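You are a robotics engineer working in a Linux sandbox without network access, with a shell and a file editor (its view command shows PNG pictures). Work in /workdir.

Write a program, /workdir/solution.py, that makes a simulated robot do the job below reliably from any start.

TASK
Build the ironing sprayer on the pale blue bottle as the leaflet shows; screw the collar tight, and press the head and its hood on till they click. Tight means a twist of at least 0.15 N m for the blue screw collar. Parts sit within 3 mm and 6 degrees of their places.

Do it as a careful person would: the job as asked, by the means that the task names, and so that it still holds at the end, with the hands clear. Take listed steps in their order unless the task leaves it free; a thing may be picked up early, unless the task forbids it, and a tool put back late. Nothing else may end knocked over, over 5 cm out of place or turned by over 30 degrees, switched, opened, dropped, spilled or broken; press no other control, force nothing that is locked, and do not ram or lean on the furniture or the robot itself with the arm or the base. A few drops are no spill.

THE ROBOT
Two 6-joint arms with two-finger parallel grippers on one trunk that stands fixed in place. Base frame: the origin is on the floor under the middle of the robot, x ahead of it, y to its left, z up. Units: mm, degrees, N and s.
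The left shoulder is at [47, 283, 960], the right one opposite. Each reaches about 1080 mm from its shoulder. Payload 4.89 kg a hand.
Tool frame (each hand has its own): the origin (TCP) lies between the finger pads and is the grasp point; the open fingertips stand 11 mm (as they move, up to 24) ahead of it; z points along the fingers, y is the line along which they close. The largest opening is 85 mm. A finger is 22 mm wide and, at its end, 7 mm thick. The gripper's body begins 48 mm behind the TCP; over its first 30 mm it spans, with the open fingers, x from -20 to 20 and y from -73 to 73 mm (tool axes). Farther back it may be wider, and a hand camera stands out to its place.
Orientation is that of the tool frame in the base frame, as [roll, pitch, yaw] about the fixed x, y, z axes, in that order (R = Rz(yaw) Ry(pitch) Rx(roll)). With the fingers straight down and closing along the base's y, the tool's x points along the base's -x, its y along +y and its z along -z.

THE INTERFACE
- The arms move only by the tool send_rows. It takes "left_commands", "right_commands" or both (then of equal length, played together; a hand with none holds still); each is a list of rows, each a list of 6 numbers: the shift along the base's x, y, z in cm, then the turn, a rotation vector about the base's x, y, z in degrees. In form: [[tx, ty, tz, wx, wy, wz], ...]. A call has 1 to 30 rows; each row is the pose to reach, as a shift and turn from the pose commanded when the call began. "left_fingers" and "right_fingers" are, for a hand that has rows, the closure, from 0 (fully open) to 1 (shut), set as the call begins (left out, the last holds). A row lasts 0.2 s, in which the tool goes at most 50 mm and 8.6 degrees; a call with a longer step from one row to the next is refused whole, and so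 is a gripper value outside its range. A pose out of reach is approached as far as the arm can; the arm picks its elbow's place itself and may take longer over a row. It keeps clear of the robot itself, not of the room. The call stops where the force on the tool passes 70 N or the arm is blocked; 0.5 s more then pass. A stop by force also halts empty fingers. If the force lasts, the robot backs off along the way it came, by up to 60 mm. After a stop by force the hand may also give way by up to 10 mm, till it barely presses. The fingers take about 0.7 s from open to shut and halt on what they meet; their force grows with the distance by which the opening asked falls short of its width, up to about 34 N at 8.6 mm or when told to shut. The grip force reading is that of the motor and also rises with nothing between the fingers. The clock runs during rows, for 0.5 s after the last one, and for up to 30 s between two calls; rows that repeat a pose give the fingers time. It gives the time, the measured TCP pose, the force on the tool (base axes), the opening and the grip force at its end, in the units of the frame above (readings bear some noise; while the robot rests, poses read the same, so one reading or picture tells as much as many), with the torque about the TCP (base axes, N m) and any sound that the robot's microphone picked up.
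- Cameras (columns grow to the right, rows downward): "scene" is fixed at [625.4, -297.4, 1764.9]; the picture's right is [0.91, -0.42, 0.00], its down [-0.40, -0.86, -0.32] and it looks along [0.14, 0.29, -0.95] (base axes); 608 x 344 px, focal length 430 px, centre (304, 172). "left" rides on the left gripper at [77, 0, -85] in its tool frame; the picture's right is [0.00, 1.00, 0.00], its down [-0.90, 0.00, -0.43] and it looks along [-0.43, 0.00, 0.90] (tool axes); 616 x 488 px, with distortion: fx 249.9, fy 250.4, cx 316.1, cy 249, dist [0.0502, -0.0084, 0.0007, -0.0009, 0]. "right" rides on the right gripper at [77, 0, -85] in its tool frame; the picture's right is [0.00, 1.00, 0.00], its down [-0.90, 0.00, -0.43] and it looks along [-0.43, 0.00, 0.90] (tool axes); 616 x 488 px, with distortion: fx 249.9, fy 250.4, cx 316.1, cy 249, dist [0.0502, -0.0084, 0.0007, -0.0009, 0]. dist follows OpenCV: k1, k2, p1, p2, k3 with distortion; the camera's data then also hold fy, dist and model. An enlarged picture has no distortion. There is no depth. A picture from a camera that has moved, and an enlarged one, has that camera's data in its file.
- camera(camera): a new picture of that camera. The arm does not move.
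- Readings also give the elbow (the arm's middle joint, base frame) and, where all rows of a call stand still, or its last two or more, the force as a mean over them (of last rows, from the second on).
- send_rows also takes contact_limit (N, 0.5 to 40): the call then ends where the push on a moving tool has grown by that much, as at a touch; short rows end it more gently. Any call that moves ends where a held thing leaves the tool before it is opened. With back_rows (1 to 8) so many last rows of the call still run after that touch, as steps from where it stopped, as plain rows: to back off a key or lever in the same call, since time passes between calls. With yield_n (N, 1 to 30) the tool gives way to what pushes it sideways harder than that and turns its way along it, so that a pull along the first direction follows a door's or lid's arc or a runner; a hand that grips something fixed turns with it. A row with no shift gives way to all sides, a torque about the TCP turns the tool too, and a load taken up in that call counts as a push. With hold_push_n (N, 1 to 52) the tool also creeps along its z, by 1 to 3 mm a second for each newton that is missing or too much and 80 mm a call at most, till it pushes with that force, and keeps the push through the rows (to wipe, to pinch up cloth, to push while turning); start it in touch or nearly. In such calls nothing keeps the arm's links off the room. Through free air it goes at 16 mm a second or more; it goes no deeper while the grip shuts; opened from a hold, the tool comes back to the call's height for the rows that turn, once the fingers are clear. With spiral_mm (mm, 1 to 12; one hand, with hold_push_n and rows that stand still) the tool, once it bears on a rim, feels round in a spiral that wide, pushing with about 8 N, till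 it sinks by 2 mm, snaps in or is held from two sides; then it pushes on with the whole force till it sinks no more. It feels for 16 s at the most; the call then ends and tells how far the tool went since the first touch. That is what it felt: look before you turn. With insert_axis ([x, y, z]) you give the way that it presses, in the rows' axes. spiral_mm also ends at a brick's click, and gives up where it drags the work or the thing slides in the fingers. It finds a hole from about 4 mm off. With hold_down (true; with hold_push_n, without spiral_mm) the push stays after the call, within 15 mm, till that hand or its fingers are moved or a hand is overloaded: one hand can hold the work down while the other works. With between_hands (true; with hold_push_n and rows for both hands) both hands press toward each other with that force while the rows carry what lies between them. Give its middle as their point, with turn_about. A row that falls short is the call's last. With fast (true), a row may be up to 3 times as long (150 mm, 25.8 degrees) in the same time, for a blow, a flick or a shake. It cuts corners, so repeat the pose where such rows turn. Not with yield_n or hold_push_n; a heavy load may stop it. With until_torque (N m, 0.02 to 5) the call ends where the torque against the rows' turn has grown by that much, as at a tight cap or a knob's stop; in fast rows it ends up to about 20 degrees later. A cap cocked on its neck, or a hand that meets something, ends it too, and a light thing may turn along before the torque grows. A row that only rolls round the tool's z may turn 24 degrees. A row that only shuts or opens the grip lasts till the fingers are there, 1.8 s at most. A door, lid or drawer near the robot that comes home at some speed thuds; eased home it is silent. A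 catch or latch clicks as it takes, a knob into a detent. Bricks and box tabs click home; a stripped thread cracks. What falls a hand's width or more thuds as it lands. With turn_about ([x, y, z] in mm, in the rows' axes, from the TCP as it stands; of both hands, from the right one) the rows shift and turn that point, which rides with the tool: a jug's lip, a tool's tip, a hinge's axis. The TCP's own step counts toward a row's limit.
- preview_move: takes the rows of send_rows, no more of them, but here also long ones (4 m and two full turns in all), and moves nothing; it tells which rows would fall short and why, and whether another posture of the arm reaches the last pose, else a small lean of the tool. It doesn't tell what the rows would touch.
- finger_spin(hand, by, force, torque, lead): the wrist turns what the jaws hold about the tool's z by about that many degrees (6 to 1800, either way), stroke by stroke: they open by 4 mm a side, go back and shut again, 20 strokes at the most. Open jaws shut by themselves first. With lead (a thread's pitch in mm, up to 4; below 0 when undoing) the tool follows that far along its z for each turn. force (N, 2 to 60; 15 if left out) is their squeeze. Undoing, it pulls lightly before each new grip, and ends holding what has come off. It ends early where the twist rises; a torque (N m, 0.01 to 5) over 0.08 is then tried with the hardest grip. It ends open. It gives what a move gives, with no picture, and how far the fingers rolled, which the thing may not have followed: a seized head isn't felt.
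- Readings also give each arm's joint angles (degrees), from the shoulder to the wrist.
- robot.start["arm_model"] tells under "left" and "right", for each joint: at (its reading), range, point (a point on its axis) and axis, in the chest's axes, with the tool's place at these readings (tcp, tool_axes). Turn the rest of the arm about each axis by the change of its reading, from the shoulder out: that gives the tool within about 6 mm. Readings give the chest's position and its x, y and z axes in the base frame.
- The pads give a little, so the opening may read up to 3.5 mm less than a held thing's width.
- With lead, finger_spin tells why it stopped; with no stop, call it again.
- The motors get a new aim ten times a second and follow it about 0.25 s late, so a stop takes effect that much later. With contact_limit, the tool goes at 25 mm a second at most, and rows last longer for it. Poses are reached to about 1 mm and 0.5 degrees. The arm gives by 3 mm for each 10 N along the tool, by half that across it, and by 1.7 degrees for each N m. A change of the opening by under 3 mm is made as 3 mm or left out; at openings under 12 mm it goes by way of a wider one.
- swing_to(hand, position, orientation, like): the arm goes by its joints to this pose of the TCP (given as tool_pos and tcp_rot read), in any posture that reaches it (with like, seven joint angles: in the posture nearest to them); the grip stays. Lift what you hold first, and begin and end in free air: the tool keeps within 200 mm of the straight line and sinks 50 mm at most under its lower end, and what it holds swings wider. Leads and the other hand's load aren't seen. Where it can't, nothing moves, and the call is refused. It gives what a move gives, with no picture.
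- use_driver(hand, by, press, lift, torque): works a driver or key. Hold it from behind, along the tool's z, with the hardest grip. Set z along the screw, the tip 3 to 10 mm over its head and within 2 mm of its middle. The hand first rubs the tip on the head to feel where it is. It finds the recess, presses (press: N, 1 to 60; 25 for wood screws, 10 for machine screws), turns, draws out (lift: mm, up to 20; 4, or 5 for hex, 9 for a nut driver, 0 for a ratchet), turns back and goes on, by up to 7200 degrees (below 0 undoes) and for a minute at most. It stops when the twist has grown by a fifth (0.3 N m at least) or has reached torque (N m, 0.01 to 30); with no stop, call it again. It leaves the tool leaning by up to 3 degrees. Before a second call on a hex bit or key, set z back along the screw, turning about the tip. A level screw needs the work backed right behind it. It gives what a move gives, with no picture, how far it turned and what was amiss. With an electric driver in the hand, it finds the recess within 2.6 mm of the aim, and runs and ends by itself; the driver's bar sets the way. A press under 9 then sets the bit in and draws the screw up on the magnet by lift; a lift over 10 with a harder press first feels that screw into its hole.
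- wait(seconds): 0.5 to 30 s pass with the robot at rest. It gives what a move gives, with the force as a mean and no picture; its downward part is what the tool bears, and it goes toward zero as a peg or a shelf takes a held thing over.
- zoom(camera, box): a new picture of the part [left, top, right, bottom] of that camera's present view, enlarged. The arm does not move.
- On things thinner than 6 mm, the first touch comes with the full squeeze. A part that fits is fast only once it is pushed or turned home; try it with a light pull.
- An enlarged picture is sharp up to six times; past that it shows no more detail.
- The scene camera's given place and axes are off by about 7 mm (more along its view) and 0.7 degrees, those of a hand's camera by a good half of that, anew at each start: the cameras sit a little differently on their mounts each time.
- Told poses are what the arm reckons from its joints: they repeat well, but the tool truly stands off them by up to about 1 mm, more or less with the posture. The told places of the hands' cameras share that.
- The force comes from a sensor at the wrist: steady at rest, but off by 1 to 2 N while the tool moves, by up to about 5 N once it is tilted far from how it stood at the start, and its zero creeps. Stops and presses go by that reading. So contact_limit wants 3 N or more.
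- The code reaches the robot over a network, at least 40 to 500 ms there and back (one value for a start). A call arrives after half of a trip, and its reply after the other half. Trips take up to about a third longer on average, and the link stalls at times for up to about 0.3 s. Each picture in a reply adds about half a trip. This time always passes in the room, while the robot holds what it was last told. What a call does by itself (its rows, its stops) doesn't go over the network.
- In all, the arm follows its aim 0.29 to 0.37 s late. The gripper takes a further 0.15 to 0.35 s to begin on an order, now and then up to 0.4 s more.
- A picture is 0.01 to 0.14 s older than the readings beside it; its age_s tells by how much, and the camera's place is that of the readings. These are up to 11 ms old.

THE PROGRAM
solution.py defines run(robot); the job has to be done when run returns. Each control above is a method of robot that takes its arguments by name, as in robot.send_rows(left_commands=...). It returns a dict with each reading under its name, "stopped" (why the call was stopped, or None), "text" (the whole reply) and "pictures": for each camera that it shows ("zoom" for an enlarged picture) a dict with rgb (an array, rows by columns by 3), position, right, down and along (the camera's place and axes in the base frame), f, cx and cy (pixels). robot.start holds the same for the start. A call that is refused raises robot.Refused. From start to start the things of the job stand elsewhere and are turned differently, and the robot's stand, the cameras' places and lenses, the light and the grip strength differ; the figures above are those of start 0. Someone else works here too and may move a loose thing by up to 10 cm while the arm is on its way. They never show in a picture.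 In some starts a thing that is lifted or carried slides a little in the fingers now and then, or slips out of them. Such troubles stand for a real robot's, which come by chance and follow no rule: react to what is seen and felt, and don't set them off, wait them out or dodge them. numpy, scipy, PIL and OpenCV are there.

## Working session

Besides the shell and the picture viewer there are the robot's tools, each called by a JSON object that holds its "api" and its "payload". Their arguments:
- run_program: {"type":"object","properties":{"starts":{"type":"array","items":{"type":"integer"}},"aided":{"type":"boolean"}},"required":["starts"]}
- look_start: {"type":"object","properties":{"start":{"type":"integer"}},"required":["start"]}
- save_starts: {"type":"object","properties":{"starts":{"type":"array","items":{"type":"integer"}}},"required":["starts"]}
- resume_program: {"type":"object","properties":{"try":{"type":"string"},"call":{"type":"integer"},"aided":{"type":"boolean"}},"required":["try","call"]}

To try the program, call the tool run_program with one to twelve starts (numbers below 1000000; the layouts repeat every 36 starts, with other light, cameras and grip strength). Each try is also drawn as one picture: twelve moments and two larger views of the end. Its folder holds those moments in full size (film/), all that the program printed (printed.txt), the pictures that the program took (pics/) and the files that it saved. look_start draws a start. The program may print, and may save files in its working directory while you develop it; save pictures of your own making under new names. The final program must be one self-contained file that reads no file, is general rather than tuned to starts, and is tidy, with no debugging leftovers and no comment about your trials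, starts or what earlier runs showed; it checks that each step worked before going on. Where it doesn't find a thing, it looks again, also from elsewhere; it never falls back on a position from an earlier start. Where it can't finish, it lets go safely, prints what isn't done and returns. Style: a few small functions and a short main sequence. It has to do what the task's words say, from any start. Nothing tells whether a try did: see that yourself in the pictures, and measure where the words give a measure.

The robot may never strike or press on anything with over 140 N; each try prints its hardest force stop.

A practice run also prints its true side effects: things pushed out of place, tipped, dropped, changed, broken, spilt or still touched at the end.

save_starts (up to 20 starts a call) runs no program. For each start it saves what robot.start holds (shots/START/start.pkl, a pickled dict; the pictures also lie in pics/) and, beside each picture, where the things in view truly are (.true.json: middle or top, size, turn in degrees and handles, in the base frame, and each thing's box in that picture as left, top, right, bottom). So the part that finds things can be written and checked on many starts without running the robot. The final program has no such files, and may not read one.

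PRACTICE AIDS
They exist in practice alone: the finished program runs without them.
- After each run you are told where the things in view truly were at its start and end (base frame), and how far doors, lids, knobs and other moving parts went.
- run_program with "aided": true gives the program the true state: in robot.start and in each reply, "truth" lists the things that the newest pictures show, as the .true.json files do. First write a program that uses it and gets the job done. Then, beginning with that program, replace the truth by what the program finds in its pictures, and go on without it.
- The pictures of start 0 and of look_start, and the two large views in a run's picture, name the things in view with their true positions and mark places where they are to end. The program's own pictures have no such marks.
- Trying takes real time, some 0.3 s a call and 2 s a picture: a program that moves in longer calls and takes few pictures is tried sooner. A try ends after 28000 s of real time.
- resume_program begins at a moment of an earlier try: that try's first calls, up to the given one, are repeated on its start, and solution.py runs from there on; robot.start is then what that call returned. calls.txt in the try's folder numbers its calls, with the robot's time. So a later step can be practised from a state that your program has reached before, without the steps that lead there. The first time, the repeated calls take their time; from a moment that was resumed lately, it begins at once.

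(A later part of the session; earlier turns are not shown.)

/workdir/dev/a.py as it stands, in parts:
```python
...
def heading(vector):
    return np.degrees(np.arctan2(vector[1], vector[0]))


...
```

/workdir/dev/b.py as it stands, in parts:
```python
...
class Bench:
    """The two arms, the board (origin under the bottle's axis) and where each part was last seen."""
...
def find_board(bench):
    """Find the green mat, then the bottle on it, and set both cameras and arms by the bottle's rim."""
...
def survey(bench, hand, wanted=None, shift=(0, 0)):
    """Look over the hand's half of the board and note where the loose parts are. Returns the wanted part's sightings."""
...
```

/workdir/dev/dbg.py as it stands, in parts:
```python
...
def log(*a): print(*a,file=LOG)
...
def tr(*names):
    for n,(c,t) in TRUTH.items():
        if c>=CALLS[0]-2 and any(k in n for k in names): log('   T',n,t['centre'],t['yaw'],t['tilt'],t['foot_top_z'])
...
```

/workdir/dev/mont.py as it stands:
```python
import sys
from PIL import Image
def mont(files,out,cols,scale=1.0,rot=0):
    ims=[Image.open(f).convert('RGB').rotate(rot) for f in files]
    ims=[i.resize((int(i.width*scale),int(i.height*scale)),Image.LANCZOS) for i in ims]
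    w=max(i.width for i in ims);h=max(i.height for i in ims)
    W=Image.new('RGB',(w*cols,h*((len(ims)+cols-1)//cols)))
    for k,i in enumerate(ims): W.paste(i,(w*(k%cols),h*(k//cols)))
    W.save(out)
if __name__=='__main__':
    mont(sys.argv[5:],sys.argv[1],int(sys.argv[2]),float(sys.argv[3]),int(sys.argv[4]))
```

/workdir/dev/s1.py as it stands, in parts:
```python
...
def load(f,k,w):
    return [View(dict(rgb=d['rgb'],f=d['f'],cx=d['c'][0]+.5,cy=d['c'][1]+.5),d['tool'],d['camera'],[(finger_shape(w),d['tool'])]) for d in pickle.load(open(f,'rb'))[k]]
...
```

```bash
cd /workdir && ls -lt dev | head -12 && cat dev/t7.py && ls runs/027_start8 runs/027_start22 runs/027_start1 && python lay.py
```

```text
total 21396
-rw-r--r-- 1 agent agent    54178 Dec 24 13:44 main.py
-rw-r--r-- 1 agent agent     4593 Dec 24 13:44 dbg.py
-rw-r--r-- 1 agent agent    39436 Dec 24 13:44 b.py
-rw-r--r-- 1 agent agent    14742 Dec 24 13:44 a.py
-rw-r--r-- 1 agent agent     2091 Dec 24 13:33 e2.py
-rw-r--r-- 1 agent agent    23170 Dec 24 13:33 core.py
-rw-r--r-- 1 agent agent    23137 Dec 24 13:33 core_v1.py
-rw-r--r-- 1 agent agent      664 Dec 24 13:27 r2.py
-rw-r--r-- 1 agent agent     1969 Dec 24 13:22 e1.py
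-rw-r--r-- 1 agent agent     4410 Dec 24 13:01 s1.py
-rw-r--r-- 1 agent agent  8120537 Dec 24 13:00 views_hood.pkl
exec(open('dev/t3.py').read())
import glob
for hand in ['left','right']:
    A=[];b=[];W=[]
    for f in sorted(glob.glob('runs/009_start0/*.pkl')+glob.glob('runs/007_start0/neck*.pkl')):
        p=pickle.load(open(f,'rb'))
        if p['hand']!=hand: continue
        P,R=p['tool']; C=np.array([p['right'],p['down'],p['along']]).T
        W.append(rotvec(R.T@C@CAMR.T))
        R=C@CAMR.T
        A.append(np.c_[R,np.eye(3)]); b.append(p['position']-P-R@CAM)
    x=np.linalg.lstsq(np.vstack(A),np.concatenate(b),rcond=None)[0]
    print(hand,x,(np.vstack(A)@x-np.concatenate(b)).reshape(-1,3).std(0),np.mean(W,0),np.std(W,0))
for s in range(0,36,3):
    S=pickle.load(open(f'shots/{s}/start.pkl','rb'))
    o=[]
    for h in ['left','right']:
        p=S['pictures'][h]; C=np.array([p['right'],p['down'],p['along']]).T; R=C@CAMR.T
        o+=[p['position']-S[h+'_tool_pos']-R@CAM, np.array(S['arm_model'][h]['tcp'])+[0,0,960]-S[h+'_tool_pos']]
    print(s,*o)
runs/027_start1:
all_left.jpg
all_right.jpg
calls.txt
film
film.png
fit001_NECK_0.jpg
fit002_NECK_0.jpg
fit003_NECK_0.jpg
fit004_NECK_0.jpg
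fit005_NECK_0.jpg
fit006_NECK_0.jpg
fit007_NECK_0.jpg
fit008_NECK_0.jpg
fit009_NECK_0.jpg
fit010_NECK_0.jpg
fit011_NECK_0.jpg
fit012_NECK_0.jpg
left0.jpg
left1.jpg
pics
printed.txt
right0.jpg
right1.jpg
solution.py
views.pkl

runs/027_start22:
all_left.jpg
all_right.jpg
calls.txt
film
film.png
fit001_NECK_0.jpg
fit002_NECK_0.jpg
fit003_NECK_0.jpg
fit004_NECK_0.jpg
fit005_NECK_0.jpg
fit006_NECK_0.jpg
fit007_NECK_0.jpg
fit008_NECK_0.jpg
fit009_NECK_0.jpg
fit010_NECK_0.jpg
fit011_NECK_0.jpg
fit012_NECK_0.jpg
left0.jpg
left1.jpg
pics
printed.txt
right0.jpg
right1.jpg
solution.py
views.pkl

runs/027_start8:
all_left.jpg
all_right.jpg
calls.txt
film
film.png
fit001_NECK_0.jpg
fit002_NECK_0.jpg
fit003_NECK_0.jpg
fit004_NECK_0.jpg
fit005_NECK_0.jpg
fit006_NECK_0.jpg
fit007_NECK_0.jpg
fit008_NECK_0.jpg
fit009_NECK_0.jpg
fit010_NECK_0.jpg
fit011_NECK_0.jpg
fit012_NECK_0.jpg
left0.jpg
left1.jpg
pics
printed.txt
right0.jpg
right1.jpg
solution.py
views.pkl
{'yellow guide bush', 'long dip tube', 'blue trigger', 'steel return spring', 'pale blue sprayer bottle', 'blue screw collar', 'white pump barrel', 'red spray nozzle', 'white spray head', 'black neck seal', 'blue head hood', 'green pump piston', 'sprayer work board', 'steel valve ball'}
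 0 B=[835.   0.] z=762.0 barr(-194,  77,  15) spri( -82,  82, 171) pist( -59,  26,  33) coll( -38,-346, 172) hood(-120,-163, -37) 
 1 B=[785. 100.] z=762.0 barr( -65,-110,-157) spri( -64, 134,  76) pist( -33,  53, 179) coll( -27,-339, 105) hood(-119,-188, 125) 
 2 B=[885.  50.] z=762.0 barr(-195,  97,  31) spri(  -2, -61, 125) pist( -60,  67, -95) coll( -72,-193,-109) hood( -68,-351,  75) 
 3 B=[885. 100.] z=762.0 barr(-197, -39, -46) spri( -91, -61, 154) pist( -47, 125, -23) coll( -79,-176,-134) hood( -63,-255, 132) 
 4 B=[885. 100.] z=762.0 barr(-120, 175, -90) spri( -74, 108,  15) pist( -21,  59,  87) coll( -83,-346, 169) hood( -60,-255,  17) 
 5 B=[785.   0.] z=762.0 barr(-179, 134,  65) spri( -72, -14, 129) pist( -84, 133, -85) coll(-141,-177,-105) hood(   7,-311,  38) 
 6 B=[885.  50.] z=762.0 barr(-120, 175, -90) spri( -83, -35,  39) pist( -15,  88, 164) coll( -98,-336,  61) hood( -89,-179,  42) 
 7 B=[885.  50.] z=762.0 barr(-145,  34,  68) spri( -65,   2,-162) pist(  11,  85, -29) coll( -56,-362, -38) hood( -58,-252, -12) 
 8 B=[935.  50.] z=762.0 barr(-198, 106,  72) spri( -51, -26, -95) pist( -69,  76, -57) coll( -89,-194, 103) hood( -39,-347,  32) 
 9 B=[835. 150.] z=762.0 barr(-185,  71,  77) spri( -82,  34, -91) pist( -36, 149,-132) coll( -72,-222, 147) hood(-125,-366,  45) 
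10 B=[835.   0.] z=762.0 barr(-142,  39,-126) spri(  22, 120,-117) pist( -45, -68, -28) coll( -73,-198, 152) hood( -73,-304, -21) 
11 B=[835.   0.] z=762.0 barr( -58, -78, -44) spri( -71, 143, 131) pist( -85,  69,-122) coll( -68,-142, 143) hood( -16,-306, -14) 
12 B=[885. 150.] z=762.0 barr(-155,  50,   1) spri( -54,  62, 132) pist( -98, -36,-145) coll(-138,-159, 159) hood( -49,-340,-154) 
13 B=[835. 150.] z=762.0 barr(-163,  54,  68) spri(  12, 147, -54) pist( -67, 130, 178) coll( -67,-190, 156) hood( -72,-303, 108) 
14 B=[885.   0.] z=762.0 barr(-118, -57,-131) spri( -56,  91,-149) pist( -15, 250, -90) coll( -32,-361,-150) hood( -80,-179,  12) 
15 B=[885.   0.] z=762.0 barr(-140,  10,  96) spri( -98,  66, 153) pist( -28,  51,-135) coll( -16,-348,-134) hood(-105,-166,  26) 
16 B=[885.   0.] z=762.0 barr(-206, -53,-114) spri( -78,  76, -96) pist( -47,  80,-104) coll(-135,-168, 149) hood(  -5,-326,-119) 
17 B=[935.  50.] z=762.0 barr(-162, -34, 120) spri( -89,  66,  74) pist( -57,   5,-168) coll(-144,-166, -78) hood(  21,-354, -31) 
18 B=[885. 100.] z=762.0 barr(-120, 175, -90) spri( -54, -66,  37) pist( -82, -61,  -2) coll( -94,-347, -47) hood(-129,-190,-175) 
19 B=[785. 100.] z=762.0 barr(-170, 133, -28) spri(  36,  73, -75) pist(  29, -51,-105) coll( -64,-236, 124) hood(-144,-174,  39) 
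20 B=[835. 150.] z=762.0 barr(-172, -12,-144) spri( -78,  74,  43) pist( -74, 122,  96) coll( -96,-328, -79) hood( -38,-329,-138) 
21 B=[835.   0.] z=762.0 barr(-177,  96, 104) spri(  20,  57,  19) pist(  20, 133, 167) coll( -18,-335,   1) hood( -38,-281,-113) 
22 B=[785. 150.] z=762.0 barr(-166,  41, 112) spri( -60, -69, -97) pist(  26, 147,-154) coll( -71,-164,  22) hood( -61,-287,-164) 
23 B=[835. 100.] z=762.0 barr(-188,  65, -23) spri(  20, 125,  12) pist( -66,   1, -34) coll( -71,-359, -60) hood( -34,-285, 158) 
24 B=[785.   0.] z=762.0 barr(-153,  23, -18) spri(  27,  83, -15) pist( -20, 149,-145) coll( -77,-345, 175) hood(-128,-154,-175) 
25 B=[835.  50.] z=762.0 barr(-196, 137,  99) spri( -32,  58,  98) pist( -62, -30,  32) coll( -90,-328, -83) hood(  11,-334, -77) 
26 B=[785. 150.] z=762.0 barr(-116,  24,-110) spri( -15, 185, -90) pist( -77,  92,  91) coll( -79,-166,-120) hood(  30,-327,  87) 
27 B=[785.   0.] z=762.0 barr(-173, -86,-168) spri( -59,  63, -43) pist( -72, 152, -81) coll( -74,-262,   1) hood( -53,-380, 119) 
28 B=[835. 100.] z=762.0 barr(-177,  -6, 164) spri(  -7,  71, 155) pist(  12, 142,-132) coll( -62,-274,-161) hood( -81,-166, -55) 
29 B=[935.   0.] z=762.0 barr(-183,-138,  77) spri( -34, -53,-150) pist( -71,  36,  79) coll(-120,-180, -90) hood( -54,-218,  96) 
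30 B=[835. 150.] z=762.0 barr(-156, -60,  50) spri( -78, 100, -76) pist( -15, 250, -90) coll( -64,-340, -26) hood(   3,-310,  14) 
31 B=[835.   0.] z=762.0 barr(-120, 175, -90) spri( -65, -30,  55) pist( -44, 151,  61) coll(  -6,-361, -72) hood( -66,-315, 174) 
32 B=[835. 100.] z=762.0 barr(-189,  48, 157) spri(-107, -44,  31) pist( -82,  58, -81) coll( -88,-176, 122) hood(-121,-353, -32) 
33 B=[785.  50.] z=762.0 barr(-174, 113,-169) spri(  10,  55, -25) pist( -79, 113,  70) coll(-102,-169, -88) hood( -39,-258, -73) 
34 B=[835. 100.] z=762.0 barr(-118,  69,-180) spri( -65,   6,-177) pist( -91, -26, -76) coll(-124,-160, 101) hood( -71,-328, 171) 
35 B=[835. 100.] z=762.0 barr(-190, -18, -63) spri(-110, -43,-114) pist( -42, 102,  22) coll( -70,-354, 121) hood( -37,-275, 134) 
```

```bash
cd /workdir && cat dev/e2.py && python - <<'E'
import pickle
d=pickle.load(open('runs/027_start8/views.pkl','rb'))
print(type(d), d.keys() if isinstance(d,dict) else len(d))
for k in d: 
    v=d[k]
    print(k,type(v), len(v) if hasattr(v,'__len__') else '')
E
ls /tmp/*.py 2>/dev/null; ls pics | tail -20
```

```text
TABLE = 762.0
def home(h): return pose([500,310*h.sign,1080],attitude(-50*h.sign,-20))
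def mat_mask(view):
    red, green, blue = cv2.GaussianBlur(view.image, (0, 0), 1.5).transpose(2, 0, 1)
    mask = (2 * green - red - blue > 0.16) & (green - red > 0.03) & (green - blue > 0.03)
    count, labels, stats, _ = cv2.connectedComponentsWithStats(cv2.morphologyEx(mask.astype("u1"), cv2.MORPH_OPEN, np.ones((5, 5))))
    return np.isin(labels, 1 + np.flatnonzero(stats[1:, 4] > 0.1 * stats[1:, 4].max(initial=0)))
def find_board(hands):
    points=[]
    for hand in hands:
        spot=[800,60+220*hand.sign,TABLE]
        g=hand.vantage(spot,0,-5,520,15); print(g[:3,3],hand.reaches(g),hand.posture(g))
        hand.move(g)
        view=hand.look(spot,1000); Image.fromarray(view.rgb).save(f'all_{hand.side}.jpg'); keep(view,'all_'+hand.side)
        points.append(view.point(np.argwhere(mat_mask(view))[:,::-1],TABLE)[:,:2])
        print(cv2.minAreaRect(np.float32(points[-1])))
    middle,size,angle=cv2.minAreaRect(np.float32(np.vstack(points))); print(middle,size,angle)
    return pose([*middle,TABLE],spin((angle+45)%90-45))@pose([45,0,0])
KEPT={}
def keep(v,name): KEPT[name]=dict(rgb=v.rgb,f=v.focal,c=v.centre,camera=v.camera,tool=v.tool)
def run(robot):
    robot=Spy(robot)
    L,R=Hand(robot,'left'),Hand(robot,'right'); L.other,R.other=R,L
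    board=find_board((L,R)); print('board',board[:3,3],heading(board[:3,0]))
    L.move(home(L)); rims={}
    for h in (R,L):
        rims[h.side]=calibrate(h,raised(board,124.5)); print(h.side,rims[h.side][:3,3],(inv(CAMERA)@h.mount)[:3,3],turn_vector((inv(CAMERA)@h.mount)[:3,:3]))
        board[:3,3]=rims[h.side][:3,3]-[0,0,124.5]
        for k,y in enumerate((110,320)):
            spot=apply(board,[-60,y*h.sign,15])
            g=h.vantage(spot,0,-10,360,12); print(g[:3,3],h.reaches(g))
            h.move(raised(h.aim,30),g); v=h.look(spot,150); keep(v,f'{h.side}{k}'); Image.fromarray(v.rgb).save(f'{h.side}{k}.jpg',quality=92)
        h.move(home(h))
    pickle.dump((KEPT,board,rims),open('views.pkl','wb'))
    print(CALLS)
<class 'tuple'> 3
/tmp/c.py
/tmp/c2.py
/tmp/t1.py
m0.png
m1.png
m2.png
m3.png
n1.png
n2.png
n3.png
n4.png
n5.png
n6.png
n7.png
n8.png
s1.png
s2.png
s3.pngTraceback (most recent call last):
  File "<stdin>", line 5, in <module>
TypeError: tuple indices must be integers or slices, not dict
```

```bash
cd /workdir && cat > dev/x_survey.py <<'E'

def _run(robot):
    bench = Bench(robot)
    find_board(bench)
    log('board', bench.board[:3,3], heading(bench.board[:3,0]), bench.right.bias)
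    for hand in bench.hands:
        survey(bench, hand)
    tr('')
E
cat > mk.sh <<'E'
#!/bin/sh
cd /workdir && cat dev/a.py dev/b.py dev/dbg.py "$@" > solution.py && cat dev/a.py dev/b.py > dev/main.py && python -m py_compile solution.py
E
./mk.sh dev/x_survey.py
```

```text
(no output)
```

{"api": "run_program", "payload": {"starts": [0,2,4,8,12,14,18,19,26,29,33,35], "aided": true}}

```text
start 0: the program ran to its end; ended at 75 s after 38 calls; force stops 0; side effects: none; picture: runs/028_start0/film.png
truly, at the start (base frame, mm): black neck seal middle [715.0, 110.0, 774.0], turned -90.0 degrees; white pump barrel middle [641.0, 77.0, 788.0], turned 15.0 degrees; long dip tube middle [715.0, 240.0, 802.0], turned -90.0 degrees; steel valve ball middle [820.0, 120.0, 782.0], turned -90.0 degrees; steel return spring middle [753.0, 82.0, 774.0], turned 171.0 degrees; green pump piston middle [776.0, 26.0, 785.0], turned 33.0 degrees; yellow guide bush middle [715.0, -110.0, 774.0], turned -90.0 degrees; blue trigger middle [825.0, -119.0, 806.0], turned -90.0 degrees; red spray nozzle middle [825.0, -205.0, 784.0], turned -90.0 degrees; blue screw collar middle [797.0, -346.0, 773.0], turned 172.0 degrees; white spray head middle [715.0, -259.0, 789.0], turned -90.0 degrees; blue head hood middle [715.0, -163.0, 773.0], turned -37.0 degrees
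truly, at the end (base frame, mm): black neck seal middle [715.0, 110.0, 774.0], turned -90.0 degrees; white pump barrel middle [641.0, 77.0, 788.0], turned 15.0 degrees; long dip tube middle [715.0, 240.0, 802.0], turned -90.0 degrees; steel valve ball middle [820.0, 120.0, 782.0], turned -90.0 degrees; steel return spring middle [753.0, 82.0, 774.0], turned 171.0 degrees; green pump piston middle [776.0, 26.0, 785.0], turned 33.0 degrees; yellow guide bush middle [715.0, -110.0, 774.0], turned -90.0 degrees; blue trigger middle [825.0, -119.0, 806.0], turned -90.0 degrees; red spray nozzle middle [825.0, -205.0, 784.0], turned -90.0 degrees; blue screw collar middle [797.0, -346.0, 773.0], turned 172.0 degrees; white spray head middle [715.0, -259.0, 789.0], turned -90.0 degrees; blue head hood middle [715.0, -163.0, 773.0], turned -37.0 degrees; pale blue sprayer bottle middle [835.0, 0.0, 824.0], turned -90.0 degrees; sprayer work board middle [790.0, 0.0, 794.0], turned -90.0 degrees

start 2: the program ran to its end; ended at 80 s after 38 calls; force stops 0; side effects: none; picture: runs/028_start2/film.png
truly, at the start (base frame, mm): black neck seal middle [765.0, 160.0, 774.0], turned -90.0 degrees; white pump barrel middle [690.0, 147.0, 788.0], turned 31.0 degrees; long dip tube middle [765.0, 290.0, 802.0], turned -90.0 degrees; steel return spring middle [883.0, -11.0, 774.0], turned 125.0 degrees; green pump piston middle [825.0, 117.0, 785.0], turned -95.0 degrees; yellow guide bush middle [765.0, -60.0, 774.0], turned -90.0 degrees; blue trigger middle [875.0, -69.0, 806.0], turned -90.0 degrees; red spray nozzle middle [875.0, -155.0, 784.0], turned -90.0 degrees; blue screw collar middle [813.0, -143.0, 773.0], turned -109.0 degrees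; white spray head middle [765.0, -209.0, 789.0], turned -90.0 degrees; blue head hood middle [817.0, -301.0, 773.0], turned 75.0 degrees
truly, at the end (base frame, mm): black neck seal middle [765.0, 160.0, 774.0], turned -90.0 degrees; white pump barrel middle [690.0, 147.0, 788.0], turned 31.0 degrees; long dip tube middle [765.0, 290.0, 802.0], turned -90.0 degrees; steel valve ball middle [870.0, 170.0, 782.0], turned -90.0 degrees; steel return spring middle [883.0, -11.0, 774.0], turned 125.0 degrees; green pump piston middle [825.0, 117.0, 785.0], turned -95.0 degrees; yellow guide bush middle [765.0, -60.0, 774.0], turned -90.0 degrees; blue trigger middle [875.0, -69.0, 806.0], turned -90.0 degrees; red spray nozzle middle [875.0, -155.0, 784.0], turned -90.0 degrees; blue screw collar middle [813.0, -143.0, 773.0], turned -109.0 degrees; white spray head middle [765.0, -209.0, 789.0], turned -90.0 degrees; blue head hood middle [817.0, -301.0, 773.0], turned 75.0 degrees; pale blue sprayer bottle middle [885.0, 50.0, 824.0], turned -90.0 degrees; sprayer work board middle [840.0, 50.0, 794.0], turned -90.0 degrees

start 4: the program ran to its end; ended at 86 s after 38 calls; force stops 0; side effects: none; picture: runs/028_start4/film.png
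truly, at the start (base frame, mm): black neck seal middle [765.0, 210.0, 774.0], turned -90.0 degrees; white pump barrel middle [765.0, 275.0, 788.0], turned -90.0 degrees; long dip tube middle [765.0, 340.0, 802.0], turned -90.0 degrees; steel valve ball middle [870.0, 220.0, 782.0], turned -90.0 degrees; steel return spring middle [811.0, 208.0, 774.0], turned 15.0 degrees; green pump piston middle [864.0, 159.0, 785.0], turned 87.0 degrees; yellow guide bush middle [765.0, -10.0, 774.0], turned -90.0 degrees; blue trigger middle [875.0, -19.0, 806.0], turned -90.0 degrees; red spray nozzle middle [875.0, -105.0, 784.0], turned -90.0 degrees; blue screw collar middle [802.0, -246.0, 773.0], turned 169.0 degrees; white spray head middle [765.0, -159.0, 789.0], turned -90.0 degrees; blue head hood middle [825.0, -155.0, 773.0], turned 17.0 degrees; pale blue sprayer bottle middle [885.0, 100.0, 824.0], turned -90.0 degrees
truly, at the end (base frame, mm): black neck seal middle [765.0, 210.0, 774.0], turned -90.0 degrees; white pump barrel middle [765.0, 275.0, 788.0], turned -90.0 degrees; long dip tube middle [765.0, 340.0, 802.0], turned -90.0 degrees; steel valve ball middle [870.0, 220.0, 782.0], turned -90.0 degrees; steel return spring middle [811.0, 208.0, 774.0], turned 15.0 degrees; green pump piston middle [864.0, 159.0, 785.0], turned 87.0 degrees; yellow guide bush middle [765.0, -10.0, 774.0], turned -90.0 degrees; blue trigger middle [875.0, -19.0, 806.0], turned -90.0 degrees; red spray nozzle middle [875.0, -105.0, 784.0], turned -90.0 degrees; blue screw collar middle [802.0, -246.0, 773.0], turned 169.0 degrees; white spray head middle [765.0, -159.0, 789.0], turned -90.0 degrees; blue head hood middle [825.0, -155.0, 773.0], turned 17.0 degrees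; pale blue sprayer bottle middle [885.0, 100.0, 824.0], turned -90.0 degrees; sprayer work board middle [840.0, 100.0, 794.0], turned -90.0 degrees

start 8: the program ran to its end; ended at 73 s after 38 calls; force stops 0; side effects: none; picture: runs/028_start8/film.png
truly, at the start (base frame, mm): black neck seal middle [815.0, 160.0, 774.0], turned -90.0 degrees; white pump barrel middle [737.0, 156.0, 788.0], turned 72.0 degrees; long dip tube middle [815.0, 290.0, 802.0], turned -90.0 degrees; steel return spring middle [884.0, 24.0, 774.0], turned -95.0 degrees; green pump piston middle [866.0, 126.0, 785.0], turned -57.0 degrees; yellow guide bush middle [815.0, -60.0, 774.0], turned -90.0 degrees; blue trigger middle [925.0, -69.0, 806.0], turned -90.0 degrees; red spray nozzle middle [925.0, -155.0, 784.0], turned -90.0 degrees; blue screw collar middle [846.0, -144.0, 773.0], turned 103.0 degrees; white spray head middle [815.0, -209.0, 789.0], turned -90.0 degrees; blue head hood middle [896.0, -297.0, 773.0], turned 32.0 degrees
truly, at the end (base frame, mm): black neck seal middle [815.0, 160.0, 774.0], turned -90.0 degrees; white pump barrel middle [737.0, 156.0, 788.0], turned 72.0 degrees; long dip tube middle [815.0, 290.0, 802.0], turned -90.0 degrees; steel valve ball middle [920.0, 170.0, 782.0], turned -90.0 degrees; steel return spring middle [884.0, 24.0, 774.0], turned -95.0 degrees; green pump piston middle [866.0, 126.0, 785.0], turned -57.0 degrees; yellow guide bush middle [815.0, -60.0, 774.0], turned -90.0 degrees; blue trigger middle [925.0, -69.0, 806.0], turned -90.0 degrees; red spray nozzle middle [925.0, -155.0, 784.0], turned -90.0 degrees; blue screw collar middle [846.0, -144.0, 773.0], turned 103.0 degrees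; white spray head middle [815.0, -209.0, 789.0], turned -90.0 degrees; blue head hood middle [896.0, -297.0, 773.0], turned 32.0 degrees; pale blue sprayer bottle middle [935.0, 50.0, 824.0], turned -90.0 degrees; sprayer work board middle [890.0, 50.0, 794.0], turned -90.0 degrees

start 12: the program ran to its end; ended at 85 s after 38 calls; force stops 0; side effects: none; picture: runs/028_start12/film.png
truly, at the start (base frame, mm): black neck seal middle [765.0, 260.0, 774.0], turned -90.0 degrees; white pump barrel middle [730.0, 200.0, 788.0], turned 1.0 degrees; long dip tube middle [765.0, 390.0, 802.0], turned -90.0 degrees; steel return spring middle [831.0, 212.0, 774.0], turned 132.0 degrees; green pump piston middle [787.0, 114.0, 785.0], turned -145.0 degrees; yellow guide bush middle [765.0, 40.0, 774.0], turned -90.0 degrees; blue trigger middle [875.0, 31.0, 806.0], turned -90.0 degrees; red spray nozzle middle [875.0, -55.0, 784.0], turned -90.0 degrees; blue screw collar middle [747.0, -9.0, 773.0], turned 159.0 degrees; white spray head middle [765.0, -109.0, 789.0], turned -90.0 degrees; blue head hood middle [836.0, -190.0, 773.0], turned -154.0 degrees
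truly, at the end (base frame, mm): black neck seal middle [765.0, 260.0, 774.0], turned -90.0 degrees; white pump barrel middle [730.0, 200.0, 788.0], turned 1.0 degrees; long dip tube middle [765.0, 390.0, 802.0], turned -90.0 degrees; steel valve ball middle [870.0, 270.0, 782.0], turned -90.0 degrees; steel return spring middle [831.0, 212.0, 774.0], turned 132.0 degrees; green pump piston middle [787.0, 114.0, 785.0], turned -145.0 degrees; yellow guide bush middle [765.0, 40.0, 774.0], turned -90.0 degrees; blue trigger middle [875.0, 31.0, 806.0], turned -90.0 degrees; red spray nozzle middle [875.0, -55.0, 784.0], turned -90.0 degrees; blue screw collar middle [747.0, -9.0, 773.0], turned 159.0 degrees; white spray head middle [765.0, -109.0, 789.0], turned -90.0 degrees; blue head hood middle [836.0, -190.0, 773.0], turned -154.0 degrees; pale blue sprayer bottle middle [885.0, 150.0, 824.0], turned -90.0 degrees; sprayer work board middle [840.0, 150.0, 794.0], turned -90.0 degrees

start 14: the program ran to its end; ended at 71 s after 38 calls; force stops 0; side effects: none; picture: runs/028_start14/film.png
truly, at the start (base frame, mm): black neck seal middle [765.0, 110.0, 774.0], turned -90.0 degrees; white pump barrel middle [767.0, -57.0, 788.0], turned -131.0 degrees; long dip tube middle [765.0, 240.0, 802.0], turned -90.0 degrees; steel valve ball middle [870.0, 120.0, 782.0], turned -90.0 degrees; steel return spring middle [829.0, 91.0, 774.0], turned -149.0 degrees; green pump piston middle [870.0, 250.0, 785.0], turned -90.0 degrees; yellow guide bush middle [765.0, -110.0, 774.0], turned -90.0 degrees; blue trigger middle [875.0, -119.0, 806.0], turned -90.0 degrees; red spray nozzle middle [875.0, -205.0, 784.0], turned -90.0 degrees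; blue screw collar middle [853.0, -361.0, 773.0], turned -150.0 degrees; white spray head middle [765.0, -259.0, 789.0], turned -90.0 degrees; blue head hood middle [805.0, -179.0, 773.0], turned 12.0 degrees; pale blue sprayer bottle middle [885.0, 0.0, 824.0], turned -90.0 degrees; sprayer work board middle [840.0, 0.0, 794.0], turned -90.0 degrees
truly, at the end (base frame, mm): black neck seal middle [765.0, 110.0, 774.0], turned -90.0 degrees; white pump barrel middle [767.0, -57.0, 788.0], turned -131.0 degrees; long dip tube middle [765.0, 240.0, 802.0], turned -90.0 degrees; steel valve ball middle [870.0, 120.0, 782.0], turned -90.0 degrees; steel return spring middle [829.0, 91.0, 774.0], turned -149.0 degrees; green pump piston middle [870.0, 250.0, 785.0], turned -90.0 degrees; yellow guide bush middle [765.0, -110.0, 774.0], turned -90.0 degrees; blue trigger middle [875.0, -119.0, 806.0], turned -90.0 degrees; red spray nozzle middle [875.0, -205.0, 784.0], turned -90.0 degrees; blue screw collar middle [853.0, -361.0, 773.0], turned -150.0 degrees; white spray head middle [765.0, -259.0, 789.0], turned -90.0 degrees; blue head hood middle [805.0, -179.0, 773.0], turned 12.0 degrees; pale blue sprayer bottle middle [885.0, 0.0, 824.0], turned -90.0 degrees; sprayer work board middle [840.0, 0.0, 794.0], turned -90.0 degrees

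start 18: the program ran to its end; ended at 70 s after 38 calls; force stops 0; side effects: none; picture: runs/028_start18/film.png
truly, at the start (base frame, mm): black neck seal middle [765.0, 210.0, 774.0], turned -90.0 degrees; white pump barrel middle [765.0, 275.0, 788.0], turned -90.0 degrees; long dip tube middle [765.0, 340.0, 802.0], turned -90.0 degrees; steel return spring middle [831.0, 34.0, 774.0], turned 37.0 degrees; green pump piston middle [803.0, 39.0, 785.0], turned -2.0 degrees; yellow guide bush middle [765.0, -10.0, 774.0], turned -90.0 degrees; blue trigger middle [875.0, -19.0, 806.0], turned -90.0 degrees; red spray nozzle middle [875.0, -105.0, 784.0], turned -90.0 degrees; blue screw collar middle [791.0, -247.0, 773.0], turned -47.0 degrees; white spray head middle [765.0, -159.0, 789.0], turned -90.0 degrees; blue head hood middle [756.0, -90.0, 773.0], turned -175.0 degrees; pale blue sprayer bottle middle [885.0, 100.0, 824.0], turned -90.0 degrees; sprayer work board middle [840.0, 100.0, 794.0], turned -90.0 degrees
truly, at the end (base frame, mm): black neck seal middle [765.0, 210.0, 774.0], turned -90.0 degrees; white pump barrel middle [765.0, 275.0, 788.0], turned -90.0 degrees; long dip tube middle [765.0, 340.0, 802.0], turned -90.0 degrees; steel valve ball middle [870.0, 220.0, 782.0], turned -90.0 degrees; steel return spring middle [831.0, 34.0, 774.0], turned 37.0 degrees; green pump piston middle [803.0, 39.0, 785.0], turned -2.0 degrees; yellow guide bush middle [765.0, -10.0, 774.0], turned -90.0 degrees; blue trigger middle [875.0, -19.0, 806.0], turned -90.0 degrees; red spray nozzle middle [875.0, -105.0, 784.0], turned -90.0 degrees; blue screw collar middle [791.0, -247.0, 773.0], turned -47.0 degrees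; white spray head middle [765.0, -159.0, 789.0], turned -90.0 degrees; blue head hood middle [756.0, -90.0, 773.0], turned -175.0 degrees; pale blue sprayer bottle middle [885.0, 100.0, 824.0], turned -90.0 degrees; sprayer work board middle [840.0, 100.0, 794.0], turned -90.0 degrees

start 19: the program ran to its end; ended at 75 s after 38 calls; force stops 0; side effects: none; picture: runs/028_start19/film.png
truly, at the start (base frame, mm): black neck seal middle [665.0, 210.0, 774.0], turned -90.0 degrees; white pump barrel middle [615.0, 233.0, 788.0], turned -28.0 degrees; long dip tube middle [665.0, 340.0, 802.0], turned -90.0 degrees; steel valve ball middle [770.0, 220.0, 782.0], turned -90.0 degrees; steel return spring middle [821.0, 173.0, 774.0], turned -75.0 degrees; green pump piston middle [814.0, 49.0, 785.0], turned -105.0 degrees; yellow guide bush middle [665.0, -10.0, 774.0], turned -90.0 degrees; blue trigger middle [775.0, -19.0, 806.0], turned -90.0 degrees; red spray nozzle middle [775.0, -105.0, 784.0], turned -90.0 degrees; blue screw collar middle [721.0, -136.0, 773.0], turned 124.0 degrees; white spray head middle [665.0, -159.0, 789.0], turned -90.0 degrees; blue head hood middle [641.0, -74.0, 773.0], turned 39.0 degrees; pale blue sprayer bottle middle [785.0, 100.0, 824.0], turned -90.0 degrees; sprayer work board middle [740.0, 100.0, 794.0], turned -90.0 degrees
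truly, at the end (base frame, mm): black neck seal middle [665.0, 210.0, 774.0], turned -90.0 degrees; white pump barrel middle [615.0, 233.0, 788.0], turned -28.0 degrees; long dip tube middle [665.0, 340.0, 802.0], turned -90.0 degrees; steel valve ball middle [770.0, 220.0, 782.0], turned -90.0 degrees; steel return spring middle [821.0, 173.0, 774.0], turned -75.0 degrees; green pump piston middle [814.0, 49.0, 785.0], turned -105.0 degrees; yellow guide bush middle [665.0, -10.0, 774.0], turned -90.0 degrees; blue trigger middle [775.0, -19.0, 806.0], turned -90.0 degrees; red spray nozzle middle [775.0, -105.0, 784.0], turned -90.0 degrees; blue screw collar middle [721.0, -136.0, 773.0], turned 124.0 degrees; white spray head middle [665.0, -159.0, 789.0], turned -90.0 degrees; blue head hood middle [641.0, -74.0, 773.0], turned 39.0 degrees; pale blue sprayer bottle middle [785.0, 100.0, 824.0], turned -90.0 degrees; sprayer work board middle [740.0, 100.0, 794.0], turned -90.0 degrees

start 26: the program ran to its end; ended at 75 s after 38 calls; force stops 0; side effects: none; picture: runs/028_start26/film.png
truly, at the start (base frame, mm): black neck seal middle [665.0, 260.0, 774.0], turned -90.0 degrees; white pump barrel middle [669.0, 174.0, 788.0], turned -110.0 degrees; long dip tube middle [665.0, 390.0, 802.0], turned -90.0 degrees; steel valve ball middle [770.0, 270.0, 782.0], turned -90.0 degrees; steel return spring middle [770.0, 335.0, 774.0], turned -90.0 degrees; green pump piston middle [708.0, 242.0, 785.0], turned 91.0 degrees; yellow guide bush middle [665.0, 40.0, 774.0], turned -90.0 degrees; blue trigger middle [775.0, 31.0, 806.0], turned -90.0 degrees; red spray nozzle middle [775.0, -55.0, 784.0], turned -90.0 degrees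; blue screw collar middle [706.0, -16.0, 773.0], turned -120.0 degrees; white spray head middle [665.0, -109.0, 789.0], turned -90.0 degrees; blue head hood middle [815.0, -177.0, 773.0], turned 87.0 degrees; pale blue sprayer bottle middle [785.0, 150.0, 824.0], turned -90.0 degrees; sprayer work board middle [740.0, 150.0, 794.0], turned -90.0 degrees
truly, at the end (base frame, mm): black neck seal middle [665.0, 260.0, 774.0], turned -90.0 degrees; white pump barrel middle [669.0, 174.0, 788.0], turned -110.0 degrees; long dip tube middle [665.0, 390.0, 802.0], turned -90.0 degrees; steel valve ball middle [770.0, 270.0, 782.0], turned -90.0 degrees; steel return spring middle [770.0, 335.0, 774.0], turned -90.0 degrees; green pump piston middle [708.0, 242.0, 785.0], turned 91.0 degrees; yellow guide bush middle [665.0, 40.0, 774.0], turned -90.0 degrees; blue trigger middle [775.0, 31.0, 806.0], turned -90.0 degrees; red spray nozzle middle [775.0, -55.0, 784.0], turned -90.0 degrees; blue screw collar middle [706.0, -16.0, 773.0], turned -120.0 degrees; white spray head middle [665.0, -109.0, 789.0], turned -90.0 degrees; blue head hood middle [815.0, -177.0, 773.0], turned 87.0 degrees; pale blue sprayer bottle middle [785.0, 150.0, 824.0], turned -90.0 degrees; sprayer work board middle [740.0, 150.0, 794.0], turned -90.0 degrees

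start 29: the program ran to its end; ended at 88 s after 38 calls; force stops 0; side effects: none; picture: runs/028_start29/film.png
truly, at the start (base frame, mm): black neck seal middle [815.0, 110.0, 774.0], turned -90.0 degrees; white pump barrel middle [752.0, -138.0, 788.0], turned 77.0 degrees; long dip tube middle [815.0, 240.0, 802.0], turned -90.0 degrees; steel return spring middle [901.0, -53.0, 774.0], turned -150.0 degrees; green pump piston middle [864.0, 36.0, 785.0], turned 79.0 degrees; yellow guide bush middle [815.0, -110.0, 774.0], turned -90.0 degrees; blue trigger middle [925.0, -119.0, 806.0], turned -90.0 degrees; red spray nozzle middle [925.0, -205.0, 784.0], turned -90.0 degrees; blue screw collar middle [815.0, -180.0, 773.0], turned -90.0 degrees; white spray head middle [815.0, -259.0, 789.0], turned -90.0 degrees; blue head hood middle [881.0, -218.0, 773.0], turned 96.0 degrees
truly, at the end (base frame, mm): black neck seal middle [815.0, 110.0, 774.0], turned -90.0 degrees; white pump barrel middle [752.0, -138.0, 788.0], turned 77.0 degrees; long dip tube middle [815.0, 240.0, 802.0], turned -90.0 degrees; steel valve ball middle [920.0, 120.0, 782.0], turned -90.0 degrees; steel return spring middle [901.0, -53.0, 774.0], turned -150.0 degrees; green pump piston middle [864.0, 36.0, 785.0], turned 79.0 degrees; yellow guide bush middle [815.0, -110.0, 774.0], turned -90.0 degrees; blue trigger middle [925.0, -119.0, 806.0], turned -90.0 degrees; red spray nozzle middle [925.0, -205.0, 784.0], turned -90.0 degrees; blue screw collar middle [815.0, -180.0, 773.0], turned -90.0 degrees; white spray head middle [815.0, -259.0, 789.0], turned -90.0 degrees; blue head hood middle [881.0, -218.0, 773.0], turned 96.0 degrees; pale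 blue sprayer bottle middle [935.0, 0.0, 824.0], turned -90.0 degrees; sprayer work board middle [890.0, 0.0, 794.0], turned -90.0 degrees

start 33: the program ran to its end; ended at 73 s after 38 calls; force stops 0; side effects: none; picture: runs/028_start33/film.png
truly, at the start (base frame, mm): black neck seal middle [665.0, 160.0, 774.0], turned -90.0 degrees; white pump barrel middle [611.0, 163.0, 788.0], turned -169.0 degrees; long dip tube middle [665.0, 290.0, 802.0], turned -90.0 degrees; steel valve ball middle [770.0, 170.0, 782.0], turned -90.0 degrees; steel return spring middle [795.0, 105.0, 774.0], turned -25.0 degrees; green pump piston middle [706.0, 163.0, 785.0], turned 70.0 degrees; yellow guide bush middle [665.0, -60.0, 774.0], turned -90.0 degrees; blue trigger middle [775.0, -69.0, 806.0], turned -90.0 degrees; red spray nozzle middle [775.0, -155.0, 784.0], turned -90.0 degrees; blue screw collar middle [683.0, -119.0, 773.0], turned -88.0 degrees; white spray head middle [665.0, -209.0, 789.0], turned -90.0 degrees; blue head hood middle [746.0, -208.0, 773.0], turned -73.0 degrees; pale blue sprayer bottle middle [785.0, 50.0, 824.0], turned -90.0 degrees; sprayer work board middle [740.0, 50.0, 794.0], turned -90.0 degrees
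truly, at the end (base frame, mm): black neck seal middle [665.0, 160.0, 774.0], turned -90.0 degrees; white pump barrel middle [611.0, 163.0, 788.0], turned -169.0 degrees; long dip tube middle [665.0, 290.0, 802.0], turned -90.0 degrees; steel valve ball middle [770.0, 170.0, 782.0], turned -90.0 degrees; steel return spring middle [795.0, 105.0, 774.0], turned -25.0 degrees; green pump piston middle [706.0, 163.0, 785.0], turned 70.0 degrees; yellow guide bush middle [665.0, -60.0, 774.0], turned -90.0 degrees; blue trigger middle [775.0, -69.0, 806.0], turned -90.0 degrees; red spray nozzle middle [775.0, -155.0, 784.0], turned -90.0 degrees; blue screw collar middle [683.0, -119.0, 773.0], turned -88.0 degrees; white spray head middle [665.0, -209.0, 789.0], turned -90.0 degrees; blue head hood middle [746.0, -208.0, 773.0], turned -73.0 degrees; pale blue sprayer bottle middle [785.0, 50.0, 824.0], turned -90.0 degrees; sprayer work board middle [740.0, 50.0, 794.0], turned -90.0 degrees

start 35: the program ran to its end; ended at 80 s after 38 calls; force stops 0; side effects: none; picture: runs/028_start35/film.png
truly, at the start (base frame, mm): black neck seal middle [715.0, 210.0, 774.0], turned -90.0 degrees; white pump barrel middle [645.0, 82.0, 788.0], turned -63.0 degrees; long dip tube middle [715.0, 340.0, 802.0], turned -90.0 degrees; steel return spring middle [725.0, 57.0, 774.0], turned -114.0 degrees; green pump piston middle [793.0, 202.0, 785.0], turned 22.0 degrees; yellow guide bush middle [715.0, -10.0, 774.0], turned -90.0 degrees; blue trigger middle [825.0, -19.0, 806.0], turned -90.0 degrees; red spray nozzle middle [825.0, -105.0, 784.0], turned -90.0 degrees; blue screw collar middle [765.0, -254.0, 773.0], turned 121.0 degrees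; white spray head middle [715.0, -159.0, 789.0], turned -90.0 degrees; blue head hood middle [798.0, -175.0, 773.0], turned 134.0 degrees; pale blue sprayer bottle middle [835.0, 100.0, 824.0], turned -90.0 degrees; sprayer work board middle [790.0, 100.0, 794.0], turned -90.0 degrees
truly, at the end (base frame, mm): black neck seal middle [715.0, 210.0, 774.0], turned -90.0 degrees; white pump barrel middle [645.0, 82.0, 788.0], turned -63.0 degrees; long dip tube middle [715.0, 340.0, 802.0], turned -90.0 degrees; steel valve ball middle [820.0, 220.0, 782.0], turned -90.0 degrees; steel return spring middle [725.0, 57.0, 774.0], turned -114.0 degrees; green pump piston middle [793.0, 202.0, 785.0], turned 22.0 degrees; yellow guide bush middle [715.0, -10.0, 774.0], turned -90.0 degrees; blue trigger middle [825.0, -19.0, 806.0], turned -90.0 degrees; red spray nozzle middle [825.0, -105.0, 784.0], turned -90.0 degrees; blue screw collar middle [765.0, -254.0, 773.0], turned 121.0 degrees; white spray head middle [715.0, -159.0, 789.0], turned -90.0 degrees; blue head hood middle [798.0, -175.0, 773.0], turned 134.0 degrees; pale blue sprayer bottle middle [835.0, 100.0, 824.0], turned -90.0 degrees; sprayer work board middle [790.0, 100.0, 794.0], turned -90.0 degrees
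```

```bash
cd /workdir && for d in runs/028_start*; do echo $d $(grep -E '^board|!!|Trace|reach' $d/log.txt | cut -c1-110); done; python dev/mont.py pics/m0.png 4 0.8 0 runs/028_start{8,18,29,35}/survey0{1,2}.jpg
```

```text
runs/028_start0 board [834.16 -1.19 761.62] 0.05804096534848213 [-0.51 -1.1 -0.33]
runs/028_start12 board [884.72 149.98 762.47] -0.09333801269531249 [ 0.11 0.21 -0.54]
runs/028_start14 board [885.19 -0.2 762.34] 0.024316042661666867 [ 0.36 -0.14 -0.72]
runs/028_start18 board [884.89 99.71 762.64] 0.060921311378479 [-0.28 0.18 -0.2 ]
runs/028_start19 board [784.8 99.75 762.15] -0.03951263427734376 [-0.03 0.18 -0.59]
runs/028_start2 board [885.15 50.22 762.04] -0.22640991210937506 [0.63 0.34 0.48]
runs/028_start26 board [784.99 149.7 763.05] -0.10669708251953124 [0.68 0.09 1.48]
runs/028_start29 board [934.71 -0.11 761.9 ] -0.11447143554687503 [-0.18 1.44 -0.35]
runs/028_start33 board [784.62 50.37 762.65] -0.029006958007812507 [-0.48 1.02 -0.18]
runs/028_start35 board [834.57 99.45 762.42] -0.2137908935546875 [-0.82 0.96 -0.82]
runs/028_start4 board [884.64 99.61 762.64] -0.008041381835937498 [-0.14 0.12 1.15]
runs/028_start8 board [935.22 50.16 762.54] -0.03213500976562501 [0.4 0.56 0.1 ]
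```

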